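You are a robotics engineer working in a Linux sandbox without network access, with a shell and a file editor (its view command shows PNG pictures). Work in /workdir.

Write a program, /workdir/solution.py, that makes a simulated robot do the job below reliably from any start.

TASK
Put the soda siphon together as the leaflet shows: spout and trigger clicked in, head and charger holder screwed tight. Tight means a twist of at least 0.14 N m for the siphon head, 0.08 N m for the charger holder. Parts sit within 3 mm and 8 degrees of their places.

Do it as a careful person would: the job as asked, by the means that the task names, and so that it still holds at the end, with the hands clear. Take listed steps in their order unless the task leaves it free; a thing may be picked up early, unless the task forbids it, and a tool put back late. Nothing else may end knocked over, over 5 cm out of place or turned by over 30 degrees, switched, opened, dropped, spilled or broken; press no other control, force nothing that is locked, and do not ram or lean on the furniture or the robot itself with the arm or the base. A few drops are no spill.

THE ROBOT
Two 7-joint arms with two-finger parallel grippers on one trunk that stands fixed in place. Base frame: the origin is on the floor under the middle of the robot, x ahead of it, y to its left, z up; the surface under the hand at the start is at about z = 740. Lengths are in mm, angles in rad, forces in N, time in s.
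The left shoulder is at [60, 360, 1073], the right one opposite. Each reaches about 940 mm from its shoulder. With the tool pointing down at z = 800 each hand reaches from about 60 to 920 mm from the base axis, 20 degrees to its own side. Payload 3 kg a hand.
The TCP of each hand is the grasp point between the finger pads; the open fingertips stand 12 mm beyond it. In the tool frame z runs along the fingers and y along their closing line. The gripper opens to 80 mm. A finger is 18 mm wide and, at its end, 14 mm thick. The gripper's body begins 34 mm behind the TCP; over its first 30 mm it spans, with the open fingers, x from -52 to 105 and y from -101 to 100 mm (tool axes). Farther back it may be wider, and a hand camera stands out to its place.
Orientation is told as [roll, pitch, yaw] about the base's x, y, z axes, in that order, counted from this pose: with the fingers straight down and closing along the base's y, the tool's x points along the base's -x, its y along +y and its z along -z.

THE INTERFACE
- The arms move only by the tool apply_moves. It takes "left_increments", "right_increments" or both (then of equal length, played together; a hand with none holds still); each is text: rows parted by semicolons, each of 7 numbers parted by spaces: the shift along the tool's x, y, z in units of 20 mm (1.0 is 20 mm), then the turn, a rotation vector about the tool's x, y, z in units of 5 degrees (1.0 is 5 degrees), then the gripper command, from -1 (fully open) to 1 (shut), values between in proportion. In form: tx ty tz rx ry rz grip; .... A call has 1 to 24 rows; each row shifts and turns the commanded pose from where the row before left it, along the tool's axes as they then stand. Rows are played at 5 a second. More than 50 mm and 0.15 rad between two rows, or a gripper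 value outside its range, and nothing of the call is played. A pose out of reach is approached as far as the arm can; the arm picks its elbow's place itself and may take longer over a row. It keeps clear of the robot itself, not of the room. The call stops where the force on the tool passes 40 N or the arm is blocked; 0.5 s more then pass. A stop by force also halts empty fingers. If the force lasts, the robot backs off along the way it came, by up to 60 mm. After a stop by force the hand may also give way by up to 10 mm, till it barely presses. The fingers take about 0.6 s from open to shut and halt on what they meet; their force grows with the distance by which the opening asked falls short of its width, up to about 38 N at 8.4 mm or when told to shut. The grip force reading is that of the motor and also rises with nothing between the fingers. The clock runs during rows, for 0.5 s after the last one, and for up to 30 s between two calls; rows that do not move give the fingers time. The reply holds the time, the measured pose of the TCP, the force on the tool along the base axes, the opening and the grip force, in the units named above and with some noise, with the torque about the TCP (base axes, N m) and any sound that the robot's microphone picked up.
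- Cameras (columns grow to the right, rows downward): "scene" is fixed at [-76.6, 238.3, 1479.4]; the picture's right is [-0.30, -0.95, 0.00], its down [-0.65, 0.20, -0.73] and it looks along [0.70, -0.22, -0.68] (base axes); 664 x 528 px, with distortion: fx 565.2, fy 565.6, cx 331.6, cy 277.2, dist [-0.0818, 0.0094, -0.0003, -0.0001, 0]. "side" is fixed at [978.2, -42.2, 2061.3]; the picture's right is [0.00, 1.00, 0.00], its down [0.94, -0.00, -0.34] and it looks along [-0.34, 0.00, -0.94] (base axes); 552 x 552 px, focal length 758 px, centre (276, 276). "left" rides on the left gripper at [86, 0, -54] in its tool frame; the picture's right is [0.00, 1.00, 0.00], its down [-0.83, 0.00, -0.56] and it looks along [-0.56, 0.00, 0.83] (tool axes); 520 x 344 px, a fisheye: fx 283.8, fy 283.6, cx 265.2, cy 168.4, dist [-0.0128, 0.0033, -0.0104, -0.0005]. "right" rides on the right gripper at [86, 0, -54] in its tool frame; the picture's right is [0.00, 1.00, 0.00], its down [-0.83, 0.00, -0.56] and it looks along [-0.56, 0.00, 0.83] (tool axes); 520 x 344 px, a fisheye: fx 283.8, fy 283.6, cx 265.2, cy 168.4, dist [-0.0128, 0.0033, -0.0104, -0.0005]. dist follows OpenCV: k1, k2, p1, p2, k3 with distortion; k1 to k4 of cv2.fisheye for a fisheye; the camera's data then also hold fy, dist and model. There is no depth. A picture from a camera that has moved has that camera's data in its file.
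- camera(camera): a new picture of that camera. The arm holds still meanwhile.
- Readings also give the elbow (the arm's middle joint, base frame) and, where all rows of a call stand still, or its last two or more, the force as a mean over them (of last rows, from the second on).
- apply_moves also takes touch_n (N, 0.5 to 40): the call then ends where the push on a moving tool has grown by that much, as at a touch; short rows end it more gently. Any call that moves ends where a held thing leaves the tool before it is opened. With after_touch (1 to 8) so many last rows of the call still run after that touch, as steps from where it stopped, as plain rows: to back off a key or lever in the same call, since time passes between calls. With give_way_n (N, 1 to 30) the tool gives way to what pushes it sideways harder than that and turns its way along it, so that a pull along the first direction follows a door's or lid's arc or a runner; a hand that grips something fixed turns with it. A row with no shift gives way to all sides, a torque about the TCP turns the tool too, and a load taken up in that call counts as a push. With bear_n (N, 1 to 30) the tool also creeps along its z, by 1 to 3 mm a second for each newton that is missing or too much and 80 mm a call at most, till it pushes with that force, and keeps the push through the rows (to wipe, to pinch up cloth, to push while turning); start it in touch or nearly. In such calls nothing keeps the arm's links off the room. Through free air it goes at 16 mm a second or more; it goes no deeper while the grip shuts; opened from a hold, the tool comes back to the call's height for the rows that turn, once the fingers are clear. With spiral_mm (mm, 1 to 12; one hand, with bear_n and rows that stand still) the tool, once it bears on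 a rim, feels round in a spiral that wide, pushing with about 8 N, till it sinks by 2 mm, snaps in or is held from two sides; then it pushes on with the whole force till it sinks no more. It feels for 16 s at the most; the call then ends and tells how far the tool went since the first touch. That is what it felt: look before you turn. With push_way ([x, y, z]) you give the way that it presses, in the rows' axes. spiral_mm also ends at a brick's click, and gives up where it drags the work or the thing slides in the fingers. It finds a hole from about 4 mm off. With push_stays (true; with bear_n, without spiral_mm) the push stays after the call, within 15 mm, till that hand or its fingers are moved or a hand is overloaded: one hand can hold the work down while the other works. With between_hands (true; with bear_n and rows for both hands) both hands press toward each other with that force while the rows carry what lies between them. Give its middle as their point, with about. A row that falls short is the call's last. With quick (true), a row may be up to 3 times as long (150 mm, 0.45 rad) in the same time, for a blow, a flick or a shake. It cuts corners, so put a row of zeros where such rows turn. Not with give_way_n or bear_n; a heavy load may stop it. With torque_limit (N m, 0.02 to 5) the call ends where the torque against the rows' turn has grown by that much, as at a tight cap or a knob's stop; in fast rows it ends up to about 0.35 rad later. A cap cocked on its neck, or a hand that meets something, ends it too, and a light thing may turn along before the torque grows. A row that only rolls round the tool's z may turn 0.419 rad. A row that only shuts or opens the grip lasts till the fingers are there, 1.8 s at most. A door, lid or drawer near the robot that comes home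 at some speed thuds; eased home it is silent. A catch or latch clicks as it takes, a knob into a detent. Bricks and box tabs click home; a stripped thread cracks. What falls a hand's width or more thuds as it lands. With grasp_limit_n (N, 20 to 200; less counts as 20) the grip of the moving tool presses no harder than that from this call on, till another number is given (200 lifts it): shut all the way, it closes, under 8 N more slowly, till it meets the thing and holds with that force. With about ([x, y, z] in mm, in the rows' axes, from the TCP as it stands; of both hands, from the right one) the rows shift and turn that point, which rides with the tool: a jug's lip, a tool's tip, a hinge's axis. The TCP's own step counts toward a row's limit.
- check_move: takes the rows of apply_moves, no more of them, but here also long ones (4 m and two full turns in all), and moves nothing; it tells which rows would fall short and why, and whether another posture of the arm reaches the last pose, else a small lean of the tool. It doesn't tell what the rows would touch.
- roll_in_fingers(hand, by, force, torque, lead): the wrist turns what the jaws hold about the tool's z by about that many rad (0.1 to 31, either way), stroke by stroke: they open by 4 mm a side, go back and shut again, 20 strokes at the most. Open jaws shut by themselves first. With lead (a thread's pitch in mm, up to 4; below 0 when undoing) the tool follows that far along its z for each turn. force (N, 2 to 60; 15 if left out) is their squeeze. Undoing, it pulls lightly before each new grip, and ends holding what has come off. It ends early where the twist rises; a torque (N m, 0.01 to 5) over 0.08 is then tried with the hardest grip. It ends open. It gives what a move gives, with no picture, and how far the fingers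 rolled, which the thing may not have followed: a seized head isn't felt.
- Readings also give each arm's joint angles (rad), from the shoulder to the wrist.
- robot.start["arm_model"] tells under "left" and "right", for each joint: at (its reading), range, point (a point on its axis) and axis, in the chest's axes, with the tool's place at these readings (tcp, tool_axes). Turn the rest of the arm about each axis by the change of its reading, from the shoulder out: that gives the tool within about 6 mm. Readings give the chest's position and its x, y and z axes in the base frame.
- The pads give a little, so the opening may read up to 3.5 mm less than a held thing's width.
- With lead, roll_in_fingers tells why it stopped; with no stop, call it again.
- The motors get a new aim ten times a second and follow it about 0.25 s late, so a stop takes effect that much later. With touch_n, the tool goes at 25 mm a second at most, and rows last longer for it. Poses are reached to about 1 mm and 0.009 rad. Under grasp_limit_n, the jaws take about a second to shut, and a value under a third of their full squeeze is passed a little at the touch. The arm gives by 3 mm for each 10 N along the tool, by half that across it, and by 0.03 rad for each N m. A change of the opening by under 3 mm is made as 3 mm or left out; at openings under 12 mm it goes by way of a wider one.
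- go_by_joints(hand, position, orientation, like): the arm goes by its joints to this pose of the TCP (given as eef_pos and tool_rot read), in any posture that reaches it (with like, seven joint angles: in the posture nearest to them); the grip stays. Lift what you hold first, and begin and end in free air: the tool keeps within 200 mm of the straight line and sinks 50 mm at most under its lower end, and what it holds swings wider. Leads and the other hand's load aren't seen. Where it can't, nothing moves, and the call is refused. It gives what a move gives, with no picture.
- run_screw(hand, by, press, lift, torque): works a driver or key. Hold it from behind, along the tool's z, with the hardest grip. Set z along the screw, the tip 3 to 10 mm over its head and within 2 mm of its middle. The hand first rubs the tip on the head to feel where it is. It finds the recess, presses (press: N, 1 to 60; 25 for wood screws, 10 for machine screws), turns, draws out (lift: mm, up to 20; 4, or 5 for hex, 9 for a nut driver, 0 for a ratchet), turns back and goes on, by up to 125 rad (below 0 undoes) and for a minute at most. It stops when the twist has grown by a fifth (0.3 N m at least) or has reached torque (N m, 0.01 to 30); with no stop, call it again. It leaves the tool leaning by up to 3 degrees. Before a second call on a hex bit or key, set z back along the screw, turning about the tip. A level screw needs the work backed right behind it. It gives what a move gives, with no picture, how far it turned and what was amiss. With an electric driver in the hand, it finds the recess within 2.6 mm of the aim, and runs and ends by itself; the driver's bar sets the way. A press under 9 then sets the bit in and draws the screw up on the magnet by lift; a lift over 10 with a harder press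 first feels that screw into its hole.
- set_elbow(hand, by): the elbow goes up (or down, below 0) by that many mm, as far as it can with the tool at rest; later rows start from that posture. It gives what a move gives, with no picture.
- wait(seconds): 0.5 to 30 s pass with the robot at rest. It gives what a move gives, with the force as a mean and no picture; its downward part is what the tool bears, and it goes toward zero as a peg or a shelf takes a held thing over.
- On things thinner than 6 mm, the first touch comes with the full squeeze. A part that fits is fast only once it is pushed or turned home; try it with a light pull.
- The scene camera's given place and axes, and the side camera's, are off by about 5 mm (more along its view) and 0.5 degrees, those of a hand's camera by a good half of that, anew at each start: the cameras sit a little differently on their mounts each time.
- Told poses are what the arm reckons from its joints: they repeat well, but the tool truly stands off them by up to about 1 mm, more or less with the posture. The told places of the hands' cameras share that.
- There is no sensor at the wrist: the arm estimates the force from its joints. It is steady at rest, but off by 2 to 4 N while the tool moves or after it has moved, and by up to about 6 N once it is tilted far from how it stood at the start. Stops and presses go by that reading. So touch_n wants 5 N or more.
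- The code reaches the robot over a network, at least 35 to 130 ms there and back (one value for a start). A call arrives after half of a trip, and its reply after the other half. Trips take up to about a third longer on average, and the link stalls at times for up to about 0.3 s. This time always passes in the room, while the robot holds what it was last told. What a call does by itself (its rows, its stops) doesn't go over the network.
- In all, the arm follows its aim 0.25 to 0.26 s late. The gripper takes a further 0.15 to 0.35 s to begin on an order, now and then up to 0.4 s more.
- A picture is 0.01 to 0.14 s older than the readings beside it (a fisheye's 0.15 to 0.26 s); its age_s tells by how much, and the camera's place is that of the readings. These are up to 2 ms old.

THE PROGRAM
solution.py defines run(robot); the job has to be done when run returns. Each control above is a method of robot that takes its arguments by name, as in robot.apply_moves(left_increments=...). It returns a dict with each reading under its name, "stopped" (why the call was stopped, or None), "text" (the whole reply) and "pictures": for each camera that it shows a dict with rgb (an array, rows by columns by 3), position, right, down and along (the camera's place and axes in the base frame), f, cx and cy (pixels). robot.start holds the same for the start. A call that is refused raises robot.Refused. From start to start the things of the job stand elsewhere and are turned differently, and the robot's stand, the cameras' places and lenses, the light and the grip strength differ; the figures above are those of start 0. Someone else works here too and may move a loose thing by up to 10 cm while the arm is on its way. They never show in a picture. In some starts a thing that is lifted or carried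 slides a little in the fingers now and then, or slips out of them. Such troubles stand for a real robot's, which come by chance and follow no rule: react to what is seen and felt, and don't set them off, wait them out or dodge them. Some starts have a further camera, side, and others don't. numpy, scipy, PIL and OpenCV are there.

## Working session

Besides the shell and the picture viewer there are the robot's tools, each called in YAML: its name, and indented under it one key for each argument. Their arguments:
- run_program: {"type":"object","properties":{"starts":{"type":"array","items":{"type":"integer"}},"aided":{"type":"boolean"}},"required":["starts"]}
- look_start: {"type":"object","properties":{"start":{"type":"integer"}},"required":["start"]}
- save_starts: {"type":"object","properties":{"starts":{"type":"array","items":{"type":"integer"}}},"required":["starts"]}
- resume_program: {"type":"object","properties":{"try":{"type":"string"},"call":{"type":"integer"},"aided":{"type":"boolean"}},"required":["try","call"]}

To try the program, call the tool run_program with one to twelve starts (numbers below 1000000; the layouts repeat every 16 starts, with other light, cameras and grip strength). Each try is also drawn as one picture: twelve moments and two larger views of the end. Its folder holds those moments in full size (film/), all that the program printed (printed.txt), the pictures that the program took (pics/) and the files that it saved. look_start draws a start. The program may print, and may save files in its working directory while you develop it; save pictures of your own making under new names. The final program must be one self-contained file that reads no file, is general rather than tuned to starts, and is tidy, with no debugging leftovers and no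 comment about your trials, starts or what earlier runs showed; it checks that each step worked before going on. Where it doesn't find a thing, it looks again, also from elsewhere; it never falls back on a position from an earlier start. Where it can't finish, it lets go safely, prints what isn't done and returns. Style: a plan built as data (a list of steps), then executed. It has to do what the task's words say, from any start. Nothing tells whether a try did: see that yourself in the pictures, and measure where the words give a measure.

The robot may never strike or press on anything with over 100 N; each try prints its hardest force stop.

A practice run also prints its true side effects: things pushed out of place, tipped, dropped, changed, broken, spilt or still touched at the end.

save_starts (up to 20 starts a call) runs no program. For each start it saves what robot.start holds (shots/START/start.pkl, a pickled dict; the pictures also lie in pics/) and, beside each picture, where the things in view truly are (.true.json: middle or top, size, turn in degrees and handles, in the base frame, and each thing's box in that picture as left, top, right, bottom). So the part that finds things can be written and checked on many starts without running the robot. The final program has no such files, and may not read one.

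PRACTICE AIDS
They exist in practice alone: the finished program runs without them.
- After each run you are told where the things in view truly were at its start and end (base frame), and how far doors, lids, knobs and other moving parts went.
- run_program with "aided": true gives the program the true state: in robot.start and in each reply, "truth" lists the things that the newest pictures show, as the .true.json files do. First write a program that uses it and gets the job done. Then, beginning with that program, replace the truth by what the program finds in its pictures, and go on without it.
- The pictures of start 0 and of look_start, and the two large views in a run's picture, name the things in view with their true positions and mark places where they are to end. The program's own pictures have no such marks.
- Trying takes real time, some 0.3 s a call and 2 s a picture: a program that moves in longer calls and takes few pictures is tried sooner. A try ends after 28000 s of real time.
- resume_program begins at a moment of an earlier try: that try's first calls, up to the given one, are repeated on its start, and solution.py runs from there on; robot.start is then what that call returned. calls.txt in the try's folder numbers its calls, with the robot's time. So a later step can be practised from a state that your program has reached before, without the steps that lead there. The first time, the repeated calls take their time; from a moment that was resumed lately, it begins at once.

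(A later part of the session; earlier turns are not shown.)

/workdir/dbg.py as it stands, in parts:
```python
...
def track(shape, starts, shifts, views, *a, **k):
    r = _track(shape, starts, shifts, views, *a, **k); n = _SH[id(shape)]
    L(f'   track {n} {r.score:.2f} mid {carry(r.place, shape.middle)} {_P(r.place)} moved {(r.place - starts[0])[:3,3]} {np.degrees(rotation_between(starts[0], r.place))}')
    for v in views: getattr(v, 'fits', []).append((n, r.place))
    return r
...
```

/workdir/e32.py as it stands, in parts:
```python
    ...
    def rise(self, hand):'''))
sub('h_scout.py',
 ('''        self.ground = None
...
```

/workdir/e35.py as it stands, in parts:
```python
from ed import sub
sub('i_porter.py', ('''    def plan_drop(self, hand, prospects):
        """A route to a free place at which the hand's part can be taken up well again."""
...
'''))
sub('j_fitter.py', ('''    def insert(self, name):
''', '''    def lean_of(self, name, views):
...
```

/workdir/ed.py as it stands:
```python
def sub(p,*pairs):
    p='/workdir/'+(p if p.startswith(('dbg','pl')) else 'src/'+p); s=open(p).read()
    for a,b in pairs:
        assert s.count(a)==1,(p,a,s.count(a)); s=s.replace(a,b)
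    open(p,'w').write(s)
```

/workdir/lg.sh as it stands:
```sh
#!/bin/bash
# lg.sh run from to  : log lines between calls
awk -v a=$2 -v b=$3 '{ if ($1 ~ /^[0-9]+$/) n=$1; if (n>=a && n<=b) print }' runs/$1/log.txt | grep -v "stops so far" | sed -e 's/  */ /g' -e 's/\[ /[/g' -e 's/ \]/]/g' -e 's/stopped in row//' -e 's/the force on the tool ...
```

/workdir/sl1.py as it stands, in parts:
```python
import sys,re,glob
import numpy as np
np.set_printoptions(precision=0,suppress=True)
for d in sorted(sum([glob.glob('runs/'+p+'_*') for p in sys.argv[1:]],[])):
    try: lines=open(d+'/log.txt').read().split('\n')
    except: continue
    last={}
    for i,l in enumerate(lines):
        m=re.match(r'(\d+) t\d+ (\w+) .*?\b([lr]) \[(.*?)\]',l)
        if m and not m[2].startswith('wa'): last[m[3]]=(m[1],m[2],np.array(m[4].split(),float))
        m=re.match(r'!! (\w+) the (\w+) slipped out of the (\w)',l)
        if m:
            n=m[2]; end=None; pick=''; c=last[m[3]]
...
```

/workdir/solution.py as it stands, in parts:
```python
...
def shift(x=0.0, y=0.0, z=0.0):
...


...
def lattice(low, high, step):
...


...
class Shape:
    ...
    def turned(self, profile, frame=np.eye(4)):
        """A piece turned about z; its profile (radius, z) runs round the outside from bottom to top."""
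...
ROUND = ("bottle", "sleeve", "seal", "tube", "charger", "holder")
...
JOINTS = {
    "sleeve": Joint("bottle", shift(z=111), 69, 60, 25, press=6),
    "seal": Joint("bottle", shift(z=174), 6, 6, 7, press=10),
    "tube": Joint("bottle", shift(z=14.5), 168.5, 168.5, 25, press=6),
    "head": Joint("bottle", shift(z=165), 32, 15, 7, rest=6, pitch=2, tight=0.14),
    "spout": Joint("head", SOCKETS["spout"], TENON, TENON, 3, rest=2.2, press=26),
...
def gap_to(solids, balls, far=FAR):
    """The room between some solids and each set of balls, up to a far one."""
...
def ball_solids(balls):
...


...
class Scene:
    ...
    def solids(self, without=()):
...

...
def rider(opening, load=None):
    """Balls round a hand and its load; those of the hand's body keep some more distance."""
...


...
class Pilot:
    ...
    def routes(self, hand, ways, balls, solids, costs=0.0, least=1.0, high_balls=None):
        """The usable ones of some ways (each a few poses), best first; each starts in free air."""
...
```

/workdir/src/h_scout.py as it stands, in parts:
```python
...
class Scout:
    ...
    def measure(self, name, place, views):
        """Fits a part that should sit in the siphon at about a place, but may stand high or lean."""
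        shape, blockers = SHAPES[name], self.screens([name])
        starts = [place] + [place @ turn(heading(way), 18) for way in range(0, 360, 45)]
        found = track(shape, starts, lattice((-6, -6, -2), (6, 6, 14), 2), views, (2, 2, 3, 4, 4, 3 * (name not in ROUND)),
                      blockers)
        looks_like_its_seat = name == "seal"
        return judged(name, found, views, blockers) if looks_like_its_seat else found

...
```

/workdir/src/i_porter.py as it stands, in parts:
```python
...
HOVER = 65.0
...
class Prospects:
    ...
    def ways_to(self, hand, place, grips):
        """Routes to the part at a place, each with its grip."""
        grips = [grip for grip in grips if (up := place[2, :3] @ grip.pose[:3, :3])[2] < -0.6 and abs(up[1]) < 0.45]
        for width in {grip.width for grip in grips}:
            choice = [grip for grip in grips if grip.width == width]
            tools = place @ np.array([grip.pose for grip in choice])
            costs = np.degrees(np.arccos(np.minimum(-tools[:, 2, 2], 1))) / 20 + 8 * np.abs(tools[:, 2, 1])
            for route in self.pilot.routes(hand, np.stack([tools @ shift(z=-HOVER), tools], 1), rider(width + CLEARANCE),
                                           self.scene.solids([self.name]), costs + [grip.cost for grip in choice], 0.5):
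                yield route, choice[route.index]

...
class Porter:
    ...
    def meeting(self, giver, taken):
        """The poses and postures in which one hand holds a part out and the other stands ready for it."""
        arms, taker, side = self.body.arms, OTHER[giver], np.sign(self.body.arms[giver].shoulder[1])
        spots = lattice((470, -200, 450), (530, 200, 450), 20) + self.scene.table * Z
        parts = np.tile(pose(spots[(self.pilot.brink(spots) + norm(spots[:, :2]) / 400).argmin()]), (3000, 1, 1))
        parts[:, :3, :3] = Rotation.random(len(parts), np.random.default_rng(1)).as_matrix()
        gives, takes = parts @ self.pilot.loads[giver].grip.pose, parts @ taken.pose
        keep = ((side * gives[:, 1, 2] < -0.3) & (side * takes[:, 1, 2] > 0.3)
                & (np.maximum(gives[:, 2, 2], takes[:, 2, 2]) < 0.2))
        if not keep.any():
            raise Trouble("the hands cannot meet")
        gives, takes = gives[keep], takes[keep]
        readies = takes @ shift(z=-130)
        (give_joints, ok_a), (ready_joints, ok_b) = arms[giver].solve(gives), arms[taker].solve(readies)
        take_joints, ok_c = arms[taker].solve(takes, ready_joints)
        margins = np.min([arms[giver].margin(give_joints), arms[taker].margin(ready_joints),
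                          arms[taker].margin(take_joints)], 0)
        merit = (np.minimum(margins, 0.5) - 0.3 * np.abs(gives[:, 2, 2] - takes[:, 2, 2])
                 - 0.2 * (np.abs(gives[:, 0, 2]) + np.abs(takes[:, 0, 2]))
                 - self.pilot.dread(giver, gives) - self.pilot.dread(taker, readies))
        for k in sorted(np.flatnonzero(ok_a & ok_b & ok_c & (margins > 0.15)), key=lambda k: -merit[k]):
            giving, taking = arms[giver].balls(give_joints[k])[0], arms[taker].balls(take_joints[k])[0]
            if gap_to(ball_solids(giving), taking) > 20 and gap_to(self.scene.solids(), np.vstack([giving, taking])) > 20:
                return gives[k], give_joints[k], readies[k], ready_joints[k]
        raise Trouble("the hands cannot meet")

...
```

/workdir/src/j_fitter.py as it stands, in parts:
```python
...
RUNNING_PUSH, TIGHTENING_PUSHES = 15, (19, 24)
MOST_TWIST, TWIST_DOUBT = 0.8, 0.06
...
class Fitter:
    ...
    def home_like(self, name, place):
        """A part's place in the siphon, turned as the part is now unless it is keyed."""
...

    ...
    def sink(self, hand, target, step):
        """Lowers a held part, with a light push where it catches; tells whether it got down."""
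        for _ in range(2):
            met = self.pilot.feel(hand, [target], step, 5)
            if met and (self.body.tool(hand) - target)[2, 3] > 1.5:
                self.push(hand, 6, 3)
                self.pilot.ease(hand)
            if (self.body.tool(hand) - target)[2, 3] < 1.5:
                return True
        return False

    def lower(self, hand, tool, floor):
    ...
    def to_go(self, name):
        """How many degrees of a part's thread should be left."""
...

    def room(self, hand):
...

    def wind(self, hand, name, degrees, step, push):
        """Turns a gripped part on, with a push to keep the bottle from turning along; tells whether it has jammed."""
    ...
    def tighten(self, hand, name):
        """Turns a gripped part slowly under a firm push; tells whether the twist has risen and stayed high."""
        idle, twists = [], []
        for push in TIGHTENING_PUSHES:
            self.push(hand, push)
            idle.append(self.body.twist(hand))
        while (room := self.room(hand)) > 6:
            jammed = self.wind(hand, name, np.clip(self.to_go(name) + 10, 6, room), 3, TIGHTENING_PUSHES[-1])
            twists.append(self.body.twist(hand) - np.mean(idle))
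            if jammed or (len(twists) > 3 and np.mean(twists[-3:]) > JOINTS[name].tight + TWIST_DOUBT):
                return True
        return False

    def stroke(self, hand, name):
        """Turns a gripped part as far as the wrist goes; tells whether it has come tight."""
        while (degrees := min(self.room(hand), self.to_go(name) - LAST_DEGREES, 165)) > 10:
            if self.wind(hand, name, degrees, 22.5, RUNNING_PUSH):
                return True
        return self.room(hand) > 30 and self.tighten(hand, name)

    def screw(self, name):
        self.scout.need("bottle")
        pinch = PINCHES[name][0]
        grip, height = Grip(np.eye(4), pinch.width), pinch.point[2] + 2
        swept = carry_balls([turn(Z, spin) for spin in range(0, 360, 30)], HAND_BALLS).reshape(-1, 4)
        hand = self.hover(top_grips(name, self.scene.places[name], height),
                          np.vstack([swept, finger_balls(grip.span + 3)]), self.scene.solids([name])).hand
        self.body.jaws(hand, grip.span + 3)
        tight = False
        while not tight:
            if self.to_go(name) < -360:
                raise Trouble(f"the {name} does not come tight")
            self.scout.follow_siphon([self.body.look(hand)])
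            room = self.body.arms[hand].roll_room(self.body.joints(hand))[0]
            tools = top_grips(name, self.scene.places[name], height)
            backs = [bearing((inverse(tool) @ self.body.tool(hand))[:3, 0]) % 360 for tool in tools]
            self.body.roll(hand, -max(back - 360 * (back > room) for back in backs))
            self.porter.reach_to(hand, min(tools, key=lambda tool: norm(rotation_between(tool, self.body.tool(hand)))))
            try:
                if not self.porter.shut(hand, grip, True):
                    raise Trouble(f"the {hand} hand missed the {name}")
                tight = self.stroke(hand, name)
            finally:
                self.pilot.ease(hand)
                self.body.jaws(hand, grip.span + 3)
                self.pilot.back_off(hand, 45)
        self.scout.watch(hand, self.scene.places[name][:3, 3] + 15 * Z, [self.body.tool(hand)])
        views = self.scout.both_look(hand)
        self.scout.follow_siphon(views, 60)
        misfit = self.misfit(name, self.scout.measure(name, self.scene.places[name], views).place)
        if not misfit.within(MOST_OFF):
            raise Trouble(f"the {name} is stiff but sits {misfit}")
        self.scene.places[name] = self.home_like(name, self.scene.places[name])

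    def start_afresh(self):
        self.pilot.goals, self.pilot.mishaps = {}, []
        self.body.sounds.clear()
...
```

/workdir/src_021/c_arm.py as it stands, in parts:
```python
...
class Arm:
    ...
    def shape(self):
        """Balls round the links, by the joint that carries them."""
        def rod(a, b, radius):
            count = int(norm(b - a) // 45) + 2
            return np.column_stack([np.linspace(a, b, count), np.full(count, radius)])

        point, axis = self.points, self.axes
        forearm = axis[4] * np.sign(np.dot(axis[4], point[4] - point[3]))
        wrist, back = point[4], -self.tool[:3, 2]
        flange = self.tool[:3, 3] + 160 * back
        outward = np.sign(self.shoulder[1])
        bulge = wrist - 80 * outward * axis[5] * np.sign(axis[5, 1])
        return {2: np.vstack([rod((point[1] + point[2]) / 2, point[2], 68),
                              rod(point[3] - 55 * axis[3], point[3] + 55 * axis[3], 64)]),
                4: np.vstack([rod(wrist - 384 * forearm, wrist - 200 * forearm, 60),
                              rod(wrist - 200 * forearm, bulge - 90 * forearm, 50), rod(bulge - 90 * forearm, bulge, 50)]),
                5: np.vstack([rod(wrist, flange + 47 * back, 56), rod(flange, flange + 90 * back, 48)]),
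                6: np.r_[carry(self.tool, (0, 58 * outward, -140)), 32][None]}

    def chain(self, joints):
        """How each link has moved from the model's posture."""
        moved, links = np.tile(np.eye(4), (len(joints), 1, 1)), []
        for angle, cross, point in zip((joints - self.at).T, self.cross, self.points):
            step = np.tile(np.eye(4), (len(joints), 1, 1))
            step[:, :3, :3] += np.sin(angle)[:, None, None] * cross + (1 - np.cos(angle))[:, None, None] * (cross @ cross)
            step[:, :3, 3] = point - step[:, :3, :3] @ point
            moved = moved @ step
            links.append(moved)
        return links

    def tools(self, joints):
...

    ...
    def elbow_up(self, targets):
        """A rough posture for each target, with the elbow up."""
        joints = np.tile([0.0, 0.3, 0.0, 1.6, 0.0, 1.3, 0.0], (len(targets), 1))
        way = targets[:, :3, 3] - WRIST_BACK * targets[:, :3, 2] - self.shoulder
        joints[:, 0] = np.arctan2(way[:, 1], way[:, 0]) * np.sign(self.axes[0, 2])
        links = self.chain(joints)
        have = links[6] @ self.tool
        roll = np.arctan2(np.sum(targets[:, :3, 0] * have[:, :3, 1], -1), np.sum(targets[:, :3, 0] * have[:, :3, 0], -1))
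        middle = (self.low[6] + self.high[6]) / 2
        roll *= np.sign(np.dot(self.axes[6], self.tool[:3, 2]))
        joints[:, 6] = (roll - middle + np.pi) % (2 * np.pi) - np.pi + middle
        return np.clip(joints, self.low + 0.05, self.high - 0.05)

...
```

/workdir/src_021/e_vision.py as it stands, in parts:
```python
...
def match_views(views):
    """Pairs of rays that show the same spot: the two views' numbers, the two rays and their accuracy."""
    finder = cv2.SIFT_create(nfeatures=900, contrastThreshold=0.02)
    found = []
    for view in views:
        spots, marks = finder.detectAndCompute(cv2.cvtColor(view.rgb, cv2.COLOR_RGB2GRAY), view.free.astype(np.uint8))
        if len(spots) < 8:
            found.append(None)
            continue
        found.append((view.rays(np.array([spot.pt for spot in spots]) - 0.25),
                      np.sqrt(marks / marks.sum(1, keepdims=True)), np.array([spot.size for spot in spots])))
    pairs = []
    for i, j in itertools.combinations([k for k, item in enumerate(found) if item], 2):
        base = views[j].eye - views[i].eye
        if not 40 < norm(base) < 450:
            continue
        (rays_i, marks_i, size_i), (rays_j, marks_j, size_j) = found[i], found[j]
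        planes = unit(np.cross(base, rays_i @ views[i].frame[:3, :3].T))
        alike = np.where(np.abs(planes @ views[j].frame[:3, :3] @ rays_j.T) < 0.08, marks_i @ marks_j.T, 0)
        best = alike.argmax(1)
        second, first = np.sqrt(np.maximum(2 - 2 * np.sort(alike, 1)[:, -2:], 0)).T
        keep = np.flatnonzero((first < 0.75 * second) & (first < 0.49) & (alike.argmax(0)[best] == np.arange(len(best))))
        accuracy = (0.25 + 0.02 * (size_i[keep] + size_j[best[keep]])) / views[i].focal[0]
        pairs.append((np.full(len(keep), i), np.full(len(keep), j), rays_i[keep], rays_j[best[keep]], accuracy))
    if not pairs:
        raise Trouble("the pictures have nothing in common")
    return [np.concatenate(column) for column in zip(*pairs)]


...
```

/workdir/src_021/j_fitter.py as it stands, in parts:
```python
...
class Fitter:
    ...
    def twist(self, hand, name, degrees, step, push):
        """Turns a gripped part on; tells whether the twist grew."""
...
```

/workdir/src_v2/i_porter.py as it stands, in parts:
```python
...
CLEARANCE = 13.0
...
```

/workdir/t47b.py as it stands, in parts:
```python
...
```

```bash
cd /workdir && cat > e36.py <<'EOF'
from ed import sub
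sub('c_arm.py', ('''                              rod(wrist - 200 * forearm, bulge - 90 * forearm, 50), rod(bulge - 90 * forearm, bulge, 50)]),
''', '''                              rod(wrist - 200 * forearm, bulge - 90 * forearm, 50),
                              rod(bulge - 90 * forearm, bulge, 50)]),
'''), ('''        for angle, cross, point in zip((joints - self.at).T, self.cross, self.points):
''', '''        for angle, cross, point in zip((joints - self.at).T[..., None, None], self.cross, self.points):
'''), ('''np.sin(angle)[:, None, None] * cross + (1 - np.cos(angle))[:, None, None] * (cross @ cross)
''', '''np.sin(angle) * cross + (1 - np.cos(angle)) * (cross @ cross)
'''), ('''np.arctan2(np.sum(targets[:, :3, 0] * have[:, :3, 1], -1), np.sum(targets[:, :3, 0] * have[:, :3, 0], -1))
''', '''np.arctan2(*(np.sum(targets[:, :3, 0] * have[:, :3, axis], -1) for axis in (1, 0)))
'''))
sub('e_vision.py', ('''        keep = np.flatnonzero((first < 0.75 * second) & (first < 0.49) & (alike.argmax(0)[best] == np.arange(len(best))))
''', '''        mutual = alike.argmax(0)[best] == np.arange(len(best))
        keep = np.flatnonzero((first < 0.75 * second) & (first < 0.49) & mutual)
'''))
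sub('h_scout.py', ('''        found = track(shape, starts, lattice((-6, -6, -2), (6, 6, 14), 2), views, (2, 2, 3, 4, 4, 3 * (name not in ROUND)),
                      blockers)
''', '''        spread = (2, 2, 3, 4, 4, 3 * (name not in ROUND))
        found = track(shape, starts, lattice((-6, -6, -2), (6, 6, 14), 2), views, spread, blockers)
'''))
sub('i_porter.py', ('''            costs = np.degrees(np.arccos(np.minimum(-tools[:, 2, 2], 1))) / 20 + 8 * np.abs(tools[:, 2, 1])
            for route in self.pilot.routes(hand, np.stack([tools @ shift(z=-HOVER), tools], 1), rider(width + CLEARANCE),
                                           self.scene.solids([self.name]), costs + [grip.cost for grip in choice], 0.5):
''', '''            ways = np.stack([tools @ shift(z=-HOVER), tools], 1)
            costs = np.degrees(np.arccos(np.minimum(-tools[:, 2, 2], 1))) / 20 + 8 * np.abs(tools[:, 2, 1])
            for route in self.pilot.routes(hand, ways, rider(width + CLEARANCE), self.scene.solids([self.name]),
                                           costs + [grip.cost for grip in choice], 0.5):
'''), ('''            if gap_to(ball_solids(giving), taking) > 20 and gap_to(self.scene.solids(), np.vstack([giving, taking])) > 20:
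''', '''            if min(gap_to(ball_solids(giving), taking), gap_to(self.scene.solids(), np.vstack([giving, taking]))) > 20:
'''))
sub('j_fitter.py', ('''under a firm push; tells whether the twist has risen and stayed high."""
''', '''under a firm push; gives the twist once it has risen and stays high."""
'''), ('''            jammed = self.wind(hand, name, np.clip(self.to_go(name) + 10, 6, room), 3, TIGHTENING_PUSHES[-1])
            twists.append(self.body.twist(hand) - np.mean(idle))
            if jammed or (len(twists) > 3 and np.mean(twists[-3:]) > JOINTS[name].tight + TWIST_DOUBT):
                return True
        return False
''', '''            if self.wind(hand, name, np.clip(self.to_go(name) + 10, 6, room), 3, TIGHTENING_PUSHES[-1]):
                return MOST_TWIST
            twists.append(self.body.twist(hand) - np.mean(idle))
            if len(twists) > 3 and (twist := np.mean(twists[-3:])) > JOINTS[name].tight + TWIST_DOUBT:
                return twist
        return None
'''), ('''as far as the wrist goes; tells whether it has come tight."""
''', '''as far as the wrist goes; gives the twist if it has come tight."""
'''), ('''                return True
        return self.room(hand) > 30 and self.tighten(hand, name)
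''', '''                return MOST_TWIST
        return self.tighten(hand, name) if self.room(hand) > 30 else None
'''), ('''        tight = False
        while not tight:
''', '''        twist = None
        while not twist:
'''), ('''                tight = self.stroke(hand, name)
''', '''                twist = self.stroke(hand, name)
'''), ('''        self.scene.places[name] = self.home_like(name, self.scene.places[name])

''', '''        self.scene.places[name] = self.home_like(name, self.scene.places[name])
        print(f"The {name} is tight: {twist:.2f} N m after {self.turned[name]:.0f} degrees.")

'''))
EOF
python3 e36.py && python3 build.py && python3 undef.py solution.py && python3 t47b.py && python3 build.py dbg.py && cp -r src src_027
```

```text
undefined {}
unused []
attrs set()
long []
5 17
60 9 [ 0.  0. 75.] 1 11 16 True 0.9
74 9 [  0.   0. 100.] 16 14 21 True 1.0
61 9 [ 0.  0. 75.] 16 11 19 True 1.2
77 9 [  0.   0. 125.] 16 13 19 True 1.2
66 9 [  0.   0. 100.] 1 12 15 True 0.8
```

run_program:
  starts: [33,37,39,40,41,42,43,46]
  aided: true

```text
start 33: the program ran to its end; ended at 1342 s after 776 calls; force stops 0; side effects: none; picture: runs/027_start33/film.png
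truly, at the start (base frame, mm): siphon bottle middle [406.0, -205.0, 830.0], turned -24.0 degrees; white filler sleeve middle [703.0, 20.0, 779.0], turned 53.0 degrees; orange seal middle [424.0, 54.0, 744.0], turned 110.0 degrees; dip tube middle [585.0, -32.0, 839.0], turned 179.0 degrees; soda charger middle [668.0, -107.0, 772.0], turned 144.0 degrees; siphon head middle [485.0, -29.0, 768.0], turned -128.0 degrees; steel spout middle [568.0, -143.0, 746.0], turned 67.0 degrees; red trigger middle [636.0, -176.0, 747.0], turned -139.0 degrees; charger holder middle [378.0, -51.0, 755.0], turned -68.0 degrees; leaflet middle [708.0, -328.0, 873.0], turned 179.0 degrees; leaflet middle [500.0, -541.0, 873.0], turned 0.0 degrees; drying block middle [640.0, 12.0, 760.0], turned 179.0 degrees
truly, at the end (base frame, mm): siphon bottle middle [443.0, -213.0, 830.0], turned -118.0 degrees; white filler sleeve middle [445.0, -212.0, 882.0], turned 93.0 degrees; orange seal middle [443.0, -212.0, 918.0], turned 122.0 degrees; dip tube middle [444.0, -213.0, 846.0], turned -81.0 degrees; soda charger middle [443.0, -212.0, 983.0], turned -99.0 degrees; siphon head middle [445.0, -212.0, 933.0], turned -68.0 degrees; steel spout middle [395.0, -233.0, 950.0], turned -66.0 degrees; red trigger middle [494.0, -192.0, 954.0], turned -67.0 degrees; charger holder middle [443.0, -213.0, 986.0], turned 170.0 degrees
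Trying to screw the head tight: the right hand finds no place to watch from
Trying to screw the head tight: the right hand finds no place to watch from
The head is tight: 0.33 N m after 1170 degrees.
Trying to set the holder over the charger: the holder is not where it was
The holder is tight: 0.46 N m after 1107 degrees.
The siphon is put together.
calls 776 clock 1342 cpu 239 views 123

start 37: the program ran to its end; ended at 622 s after 409 calls; force stops 0; side effects: none; picture: runs/027_start37/film.png
truly, at the start (base frame, mm): siphon bottle middle [514.0, -101.0, 830.0], turned -1.0 degrees; white filler sleeve middle [825.0, -94.0, 771.0], turned -126.0 degrees; orange seal middle [639.0, -197.0, 744.0], turned -31.0 degrees; dip tube middle [633.0, -113.0, 839.0], turned -172.0 degrees; soda charger middle [729.0, -174.0, 772.0], turned -154.0 degrees; siphon head middle [398.0, -156.0, 768.0], turned -103.0 degrees; steel spout middle [771.0, 30.0, 746.0], turned 126.0 degrees; red trigger middle [456.0, -8.0, 747.0], turned 176.0 degrees; charger holder middle [275.0, -101.0, 755.0], turned 177.0 degrees; leaflet middle [695.0, -352.0, 873.0], turned -177.0 degrees; leaflet middle [500.0, -591.0, 873.0], turned 0.0 degrees; drying block middle [681.0, -61.0, 760.0], turned -172.0 degrees
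truly, at the end (base frame, mm): siphon bottle middle [514.0, -101.0, 830.0], turned -1.0 degrees; white filler sleeve middle [515.0, -101.0, 882.0], turned -66.0 degrees; orange seal middle [576.0, -168.0, 754.0], turned 135.0 degrees; dip tube middle [633.0, -113.0, 839.0], turned -172.0 degrees; soda charger middle [729.0, -174.0, 772.0], turned -154.0 degrees; siphon head middle [398.0, -156.0, 768.0], turned -103.0 degrees; steel spout middle [771.0, 30.0, 746.0], turned 126.0 degrees; red trigger middle [456.0, -8.0, 747.0], turned 176.0 degrees; charger holder middle [275.0, -101.0, 755.0], turned 177.0 degrees
Trying to put the seal into the neck: the seal slipped out of the right hand
Trying to put the seal into the neck: the seal slipped out of the right hand
Trying to put the seal into the neck: the seal is nowhere to be seen
Trying to put the seal into the neck: the seal is nowhere to be seen
Trying to put the seal into the neck: the seal is nowhere to be seen
Not done: put the seal into the neck; put the dip tube through the seal; have the spout within easy reach; have the trigger within easy reach; have the charger within easy reach; have the holder within easy reach; set the head on the neck; screw the head tight; click the spout in; click the trigger in; stand the charger in the head; set the holder over the charger; screw the holder tight
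calls 409 clock 622 cpu 109 views 111

start 39: the program ran to its end; ended at 1310 s after 793 calls; force stops 0; side effects: none; picture: runs/027_start39/film.png
truly, at the start (base frame, mm): siphon bottle middle [574.0, -194.0, 830.0], turned -63.0 degrees; white filler sleeve middle [688.0, -222.0, 771.0], turned 32.0 degrees; orange seal middle [461.0, -259.0, 744.0], turned 168.0 degrees; dip tube middle [685.0, -150.0, 839.0], turned -180.0 degrees; soda charger middle [622.0, -23.0, 772.0], turned -1.0 degrees; siphon head middle [341.0, -288.0, 768.0], turned -41.0 degrees; steel spout middle [891.0, -177.0, 746.0], turned -80.0 degrees; red trigger middle [561.0, -64.0, 747.0], turned 37.0 degrees; charger holder middle [367.0, -88.0, 755.0], turned -148.0 degrees
truly, at the end (base frame, mm): siphon bottle middle [574.0, -202.0, 830.0], turned -121.0 degrees; white filler sleeve middle [574.0, -201.0, 882.0], turned -55.0 degrees; orange seal middle [574.0, -202.0, 918.0], turned -59.0 degrees; dip tube middle [573.0, -202.0, 846.0], turned 104.0 degrees; soda charger middle [575.0, -202.0, 983.0], turned 164.0 degrees; siphon head middle [575.0, -200.0, 933.0], turned -13.0 degrees; steel spout middle [562.0, -252.0, 950.0], turned -14.0 degrees; red trigger middle [586.0, -149.0, 954.0], turned -12.0 degrees; charger holder middle [574.0, -202.0, 986.0], turned 33.0 degrees
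Trying to put the seal into the neck: the seal slipped out of the left hand
Trying to have the spout within easy reach: the spout slipped out of the right hand
Trying to have the trigger within easy reach: the trigger is not where it was
The head is tight: 0.46 N m after 1113 degrees.
The holder is tight: 0.29 N m after 1107 degrees.
The siphon is put together.
calls 793 clock 1310 cpu 249 views 133

start 40: the program ran to its end; ended at 1099 s after 652 calls; force stops 0; side effects: none; picture: runs/027_start40/film.png
truly, at the start (base frame, mm): siphon bottle middle [297.0, -63.0, 830.0], turned -91.0 degrees; white filler sleeve middle [796.0, -50.0, 771.0], turned 88.0 degrees; orange seal middle [482.0, -33.0, 744.0], turned 90.0 degrees; dip tube middle [579.0, -81.0, 839.0], turned 170.0 degrees; soda charger middle [840.0, 65.0, 772.0], turned -179.0 degrees; siphon head middle [405.0, 17.0, 768.0], turned 16.0 degrees; steel spout middle [791.0, 43.0, 746.0], turned -95.0 degrees; red trigger middle [638.0, -165.0, 747.0], turned 109.0 degrees; charger holder middle [465.0, -136.0, 755.0], turned 74.0 degrees; leaflet middle [697.0, -308.0, 873.0], turned 178.0 degrees; leaflet middle [500.0, -541.0, 873.0], turned 0.0 degrees; drying block middle [641.0, -46.0, 760.0], turned 170.0 degrees
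truly, at the end (base frame, mm): siphon bottle middle [297.0, -69.0, 830.0], turned -147.0 degrees; white filler sleeve middle [296.0, -69.0, 882.0], turned -117.0 degrees; orange seal middle [297.0, -69.0, 918.0], turned 108.0 degrees; dip tube middle [297.0, -68.0, 846.0], turned -85.0 degrees; soda charger middle [297.0, -69.0, 983.0], turned -159.0 degrees; siphon head middle [298.0, -71.0, 933.0], turned -161.0 degrees; steel spout middle [279.0, -20.0, 950.0], turned -160.0 degrees; red trigger middle [315.0, -120.0, 954.0], turned -161.0 degrees; charger holder middle [297.0, -69.0, 986.0], turned -12.0 degrees
Trying to put the dip tube through the seal: the tube slipped out of the left hand
The head is tight: 0.31 N m after 1107 degrees.
The holder is tight: 0.35 N m after 1107 degrees.
The siphon is put together.
calls 652 clock 1099 cpu 194 views 110

start 41: the program ran to its end; ended at 1146 s after 703 calls; force stops 0; side effects: none; picture: runs/027_start41/film.png
truly, at the start (base frame, mm): siphon bottle middle [337.0, -31.0, 830.0], turned -38.0 degrees; white filler sleeve middle [618.0, 88.0, 779.0], turned -67.0 degrees; orange seal middle [492.0, -51.0, 744.0], turned -157.0 degrees; dip tube middle [654.0, -2.0, 839.0], turned -168.0 degrees; soda charger middle [707.0, -66.0, 772.0], turned 27.0 degrees; siphon head middle [498.0, 22.0, 768.0], turned 104.0 degrees; steel spout middle [517.0, 97.0, 746.0], turned 133.0 degrees; red trigger middle [728.0, 69.0, 755.0], turned 34.0 degrees; charger holder middle [337.0, 106.0, 755.0], turned 176.0 degrees; leaflet middle [667.0, -262.0, 873.0], turned -175.0 degrees; drying block middle [698.0, 54.0, 760.0], turned -168.0 degrees; leaflet middle [500.0, -491.0, 873.0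], turned 0.0 degrees
truly, at the end (base frame, mm): siphon bottle middle [343.0, -35.0, 830.0], turned -91.0 degrees; white filler sleeve middle [342.0, -35.0, 882.0], turned 150.0 degrees; orange seal middle [342.0, -35.0, 918.0], turned 105.0 degrees; dip tube middle [342.0, -35.0, 846.0], turned -128.0 degrees; soda charger middle [342.0, -35.0, 983.0], turned 17.0 degrees; siphon head middle [342.0, -37.0, 933.0], turned 171.0 degrees; steel spout middle [351.0, 16.0, 950.0], turned 171.0 degrees; red trigger middle [334.0, -89.0, 954.0], turned 172.0 degrees; charger holder middle [343.0, -35.0, 986.0], turned 3.0 degrees
The head is tight: 0.27 N m after 1107 degrees.
Trying to set the holder over the charger: the holder is not where it was
The holder is tight: 0.44 N m after 1107 degrees.
The siphon is put together.
calls 703 clock 1146 cpu 196 views 116

start 42: the program ran to its end; ended at 1142 s after 688 calls; force stops 0; side effects: none; picture: runs/027_start42/film.png
truly, at the start (base frame, mm): siphon bottle middle [504.0, -292.0, 830.0], turned -30.0 degrees; white filler sleeve middle [585.0, -95.0, 771.0], turned 15.0 degrees; orange seal middle [651.0, -256.0, 744.0], turned 24.0 degrees; dip tube middle [759.0, -133.0, 839.0], turned 160.0 degrees; soda charger middle [820.0, -233.0, 772.0], turned 83.0 degrees; siphon head middle [466.0, -133.0, 768.0], turned -179.0 degrees; steel spout middle [691.0, -166.0, 746.0], turned 30.0 degrees; red trigger middle [791.0, -81.0, 755.0], turned -20.0 degrees; charger holder middle [558.0, -172.0, 755.0], turned 91.0 degrees; leaflet middle [600.0, -641.0, 873.0], turned 0.0 degrees
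truly, at the end (base frame, mm): siphon bottle middle [514.0, -283.0, 830.0], turned -94.0 degrees; white filler sleeve middle [514.0, -283.0, 882.0], turned -1.0 degrees; orange seal middle [514.0, -284.0, 918.0], turned 124.0 degrees; dip tube middle [514.0, -284.0, 846.0], turned 17.0 degrees; soda charger middle [514.0, -283.0, 983.0], turned -70.0 degrees; siphon head middle [515.0, -282.0, 933.0], turned -34.0 degrees; steel spout middle [485.0, -327.0, 950.0], turned -32.0 degrees; red trigger middle [544.0, -238.0, 954.0], turned -34.0 degrees; charger holder middle [514.0, -283.0, 986.0], turned -107.0 degrees
The head is tight: 0.38 N m after 1119 degrees.
Trying to click the trigger in: the trigger leaves no room for the right hand
The holder is tight: 0.39 N m after 1107 degrees.
The siphon is put together.
calls 688 clock 1142 cpu 174 views 113

start 43: the program ran to its end; ended at 1740 s after 981 calls; force stops 0; side effects: none; picture: runs/027_start43/film.png
truly, at the start (base frame, mm): siphon bottle middle [449.0, -24.0, 830.0], turned 17.0 degrees; white filler sleeve middle [809.0, -21.0, 771.0], turned -93.0 degrees; orange seal middle [319.0, -11.0, 744.0], turned 53.0 degrees; dip tube middle [635.0, 0.0, 839.0], turned 180.0 degrees; soda charger middle [611.0, -86.0, 772.0], turned 3.0 degrees; siphon head middle [415.0, 99.0, 768.0], turned -70.0 degrees; steel spout middle [830.0, 53.0, 746.0], turned 16.0 degrees; red trigger middle [722.0, -93.0, 747.0], turned 176.0 degrees; charger holder middle [521.0, 104.0, 755.0], turned 7.0 degrees; leaflet middle [691.0, -250.0, 873.0], turned -180.0 degrees; drying block middle [690.0, 45.0, 760.0], turned 180.0 degrees; leaflet middle [500.0, -491.0, 873.0], turned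 0.0 degrees
truly, at the end (base frame, mm): siphon bottle middle [454.0, -30.0, 830.0], turned -31.0 degrees; white filler sleeve middle [454.0, -29.0, 882.0], turned 149.0 degrees; orange seal middle [454.0, -30.0, 918.0], turned -110.0 degrees; dip tube middle [454.0, -31.0, 846.0], turned -116.0 degrees; soda charger middle [454.0, -29.0, 983.0], turned -106.0 degrees; siphon head middle [454.0, -28.0, 933.0], turned -18.0 degrees; steel spout middle [437.0, -79.0, 950.0], turned -19.0 degrees; red trigger middle [471.0, 22.0, 954.0], turned -18.0 degrees; charger holder middle [454.0, -30.0, 986.0], turned 96.0 degrees
Trying to have the spout within easy reach: the spout slipped out of the left hand
The head is tight: 0.21 N m after 1113 degrees.
Trying to click the spout in: the spout leaves no room for the left hand
Trying to click the spout in: the left hand missed the spout
Trying to click the spout in: the spout slipped out of the right hand
Trying to click the spout in: the left hand missed the spout
Trying to click the spout in: the left hand missed the spout
Trying to click the trigger in: the trigger slipped out of the left hand
Trying to set the holder over the charger: the holder slipped out of the left hand
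Trying to set the holder over the charger: the holder catches on its way down
The holder is tight: 0.33 N m after 1107 degrees.
The siphon is put together.
calls 981 clock 1740 cpu 340 views 165

start 46: the program ran to its end; ended at 1356 s after 778 calls; force stops 0; side effects: none; picture: runs/027_start46/film.png
truly, at the start (base frame, mm): siphon bottle middle [510.0, 324.0, 830.0], turned 22.0 degrees; white filler sleeve middle [445.0, 192.0, 771.0], turned 163.0 degrees; orange seal middle [649.0, 404.0, 744.0], turned -3.0 degrees; dip tube middle [567.0, 462.0, 839.0], turned -138.0 degrees; soda charger middle [695.0, 436.0, 772.0], turned 109.0 degrees; siphon head middle [437.0, 434.0, 768.0], turned -56.0 degrees; steel spout middle [668.0, 637.0, 746.0], turned 64.0 degrees; red trigger middle [515.0, 512.0, 755.0], turned -117.0 degrees; charger holder middle [271.0, 253.0, 755.0], turned 139.0 degrees; leaflet middle [842.0, 6.0, 873.0], turned 45.0 degrees; drying block middle [578.0, 532.0, 760.0], turned -138.0 degrees
truly, at the end (base frame, mm): siphon bottle middle [509.0, 321.0, 830.0], turned -3.0 degrees; white filler sleeve middle [509.0, 321.0, 882.0], turned 18.0 degrees; orange seal middle [509.0, 321.0, 918.0], turned -13.0 degrees; dip tube middle [509.0, 320.0, 846.0], turned -146.0 degrees; soda charger middle [724.0, 453.0, 749.0], turned 131.0 degrees; siphon head middle [507.0, 320.0, 933.0], turned 125.0 degrees; steel spout middle [551.0, 352.0, 950.0], turned 126.0 degrees; red trigger middle [464.0, 290.0, 954.0], turned 123.0 degrees; charger holder middle [271.0, 253.0, 755.0], turned 139.0 degrees
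Trying to set the head on the neck: the head slipped out of the left hand
The head is tight: 0.30 N m after 1107 degrees.
Trying to click the spout in: the spout leaves no room for the right hand
Trying to stand the charger in the head: the charger is not where it was
Trying to stand the charger in the head: no hand can get at the charger
Trying to stand the charger in the head: no hand can get at the charger
Trying to stand the charger in the head: no hand can get at the charger
Trying to stand the charger in the head: no hand can get at the charger
Trying to stand the charger in the head: no hand can get at the charger
Trying to stand the charger in the head: no hand can get at the charger
Trying to stand the charger in the head: no hand can get at the charger
Trying to stand the charger in the head: no hand can get at the charger
Trying to stand the charger in the head: no hand can get at the charger
Trying to stand the charger in the head: the charger is not where it was
Trying to stand the charger in the head: no hand can get at the charger
Not done: stand the charger in the head; set the holder over the charger; screw the holder tight
calls 777 clock 1356 cpu 368 views 165
```

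```bash
cd /workdir; python3 sl1.py 027; python3 tw.py 027_start{33,39,40,41,42,43,46}; n=$(grep -o "stand the charger in the head (after call [0-9]*" runs/027_start46/log.txt | grep -o "[0-9]*$"); echo $n; grep -n "T charger" runs/027_start46/log.txt | cut -c1-120 | head -20; ./lg.sh 027_start46 $n $((n+30)) 170 | grep -v "look" | head -60
```

```text
027_start37 119 go1 set_down seal w29.8 [ 616. -177. 1091.] [ 604. -196.  740.] 22
027_start37 184 ap8 draw_in seal w29.8 [ 548. -160.  997.] None None
027_start39 115 go1 insert seal w29.8 [ 472. -253. 1091.] [ 473. -254.  740.] 2
027_start39 225 ap13 set_down spout w12.0 [ 422. -202. 1037.] [543. -40. 747.] 203
027_start40 157 ap9 insert tube w17.8 [ 529. -124. 1255.] [ 547. -139.  745.] 23
027_start43 229 ap13 set_down spout w28.4 [ 316.  -20. 1018.] [365.  64. 746.] 97
027_start43 480 ap13 set_down spout w28.4 [329. -10. 944.] [334.  -7. 747.] 6
027_start43 648 ap5 take trigger w11.6 [710. -69. 793.] [713. -73. 747.] 5
027_start43 782 ap9 insert holder w29.6 [598. -82. 967.] [519. -95. 755.] 80
027_start46 200 go1 hand_over head w13.4 [ 646.  391. 1134.] [657. 390. 740.] 12
027_start33 head +1 | holder +0
027_start39 head +0 | holder +0
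027_start40 head +1 | holder +0
027_start41 head +0 | holder +0
027_start42 head +1 | holder +0
027_start43 head +0 | holder +0
027_start46 head +0
553
8:     T charger [695.0, 436.0, 772.0] 109.0 0 [740.0, 805.0]
332:     T charger [723.0, 459.0, 759.0] 138.0 62 [735.0, 784.0]
336:     T charger [724.0, 453.0, 749.0] 131.0 90 [736.0, 762.0]
 track head 0.57 mid [507.4 319.8 933.5] [509. 321. 905.5] z[0.0, 0.0, 1.0] yaw-53.4 moved [-0.4 -0.5 0.1] [0. 0. 2.]
 track trigger 0.62 mid [464.8 291.2 955.] [480.2 302.5 948.4] z[0.02, -0.05, 1.0] yaw125.0 moved [-0.7 2.3 0.9] [-0.7 -2.9 -1.6]
 = misfit trigger 0.9 mm high, 2.4 mm aside and 3 degrees askew
==== stand the charger in the head (after call 553)
> insert charger
>> plan_pick
 = plan_pick charger left tilt 0 merit -0.4 -0.4 w17.8 final True firm True cpu2
>> take charger
554 t952 ap3 r [472.3 295.8 1088.2] [-0.8 -12.5 33.3] F [-1.3, 1.3, -0.8] Mz -0.18 op 29.8 ff 0.1 q7 0.49 
555 t955 go1 r [300.6 -520. 1253.] [-0.1 -0.2 0.] F [0.0, 0.0, -0.4] Mz -0.06 op 29.8 ff 0.0 q7 -0.57 
556 t956 ap3 l [528.5 479.4 1033.8] [0. -43.9 -105.1] F [-3.2, -0.3, 2.6] Mz 0.14 op 31.2 ff 0.0 q7 -2.48 
557 t958 ap3 l [528.8 479.3 1112.] [-0.1 -43.7 -105.] F [-0.5, -0.4, 3.0] Mz -0.07 op 31.2 ff 0.2 q7 -2.4 
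558 t961 go1 l [695.4 436.4 1087.2] [0. -0.1 -14.9] F [-0.6, 0.6, -0.2] Mz 0.1 op 31.2 ff 0.0 q7 -0.39 
559 t964 ap10 l [695.1 435.5 856.5] [0. -0.1 -15.] F [-1.3, -0.6, 1.5] Mz 0.1 op 31.2 ff 0.1 q7 -0.38 
>>> confirm charger left
!! confirm the charger is not where it was
> recover
>> withdraw
562 t967 ap9 l [694.9 435.7 1087.1] [-0.1 -0.1 -15.] F [-0.5, 0.8, 1.3] Mz 0.13 op 31.2 ff 0.0 q7 -0.38 
563 t968 ap1 l [694.9 435.6 1087.7] [0. -0.1 -15.] F [-0.3, 0.6, 1.0] Mz 0.18 op 80.0 ff 0.1 q7 -0.38 
564 t971 go1 l [725.1 505.5 1088.4] [-0.1 14.3 -113.2] F [0.7, -0.2, -1.3] Mz 0.09 op 80.0 ff 0.0 q7 -2.04 
567 t975 go1 l [622.4 518.8 1088.] [-0.1 9.3 -48.2] F [-0.6, 0.8, -0.9] Mz 0.17 op 80.0 ff 0.0 q7 -1.03 
570 t978 go1 l [670. 433.3 1088.1] [0. 22.4 7.1] F [-0.6, 0.3, 0.0] Mz 0.15 op 80.0 ff 0.0 q7 -0.01 
573 t982 go1 l [503.3 413.9 1087.7] [-0.2 -0.9 6.7] F [0.0, 0.9, -0.1] Mz 0.16 op 80.0 ff 0.1 q7 0.0 
576 t986 go1 l [643. 339.8 1088.] [0. 9.3 61.7] F [-0.3, -0.3, -0.3] Mz 0.13 op 80.0 ff 0.1 q7 1.02 
579 t989 go1 l [740.6 377.4 1088.7] [0. 14. 126.7] F [-0.4, -0.3, 0.3] Mz 0.0 op 80.0 ff 0.1 q7 2.0 
> spot charger 220
 = spot [699.3 432.2 748.2] z[0.76, 0.65, 0.0] yaw0.0 cpu8
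> insert charger
>> plan_pick
>>> any_pick charger
 = any_pick None cpu3
!! plan_pick no hand can get at the charger
> recover
>> withdraw
582 t1001 ap1 l [740.1 377.1 1089.1] [-0.1 14.1 126.6] F [-0.5, -0.5, 0.3] Mz 0.01 op 80.0 ff 0.0 q7 2.0 
583 t1007 go1 l [752.1 524.5 1088.9] [-0.1 14.2 -112.] F [0.3, -0.2, -0.3] Mz 0.19 op 80.0 ff 0.0 q7 -2.06 
```

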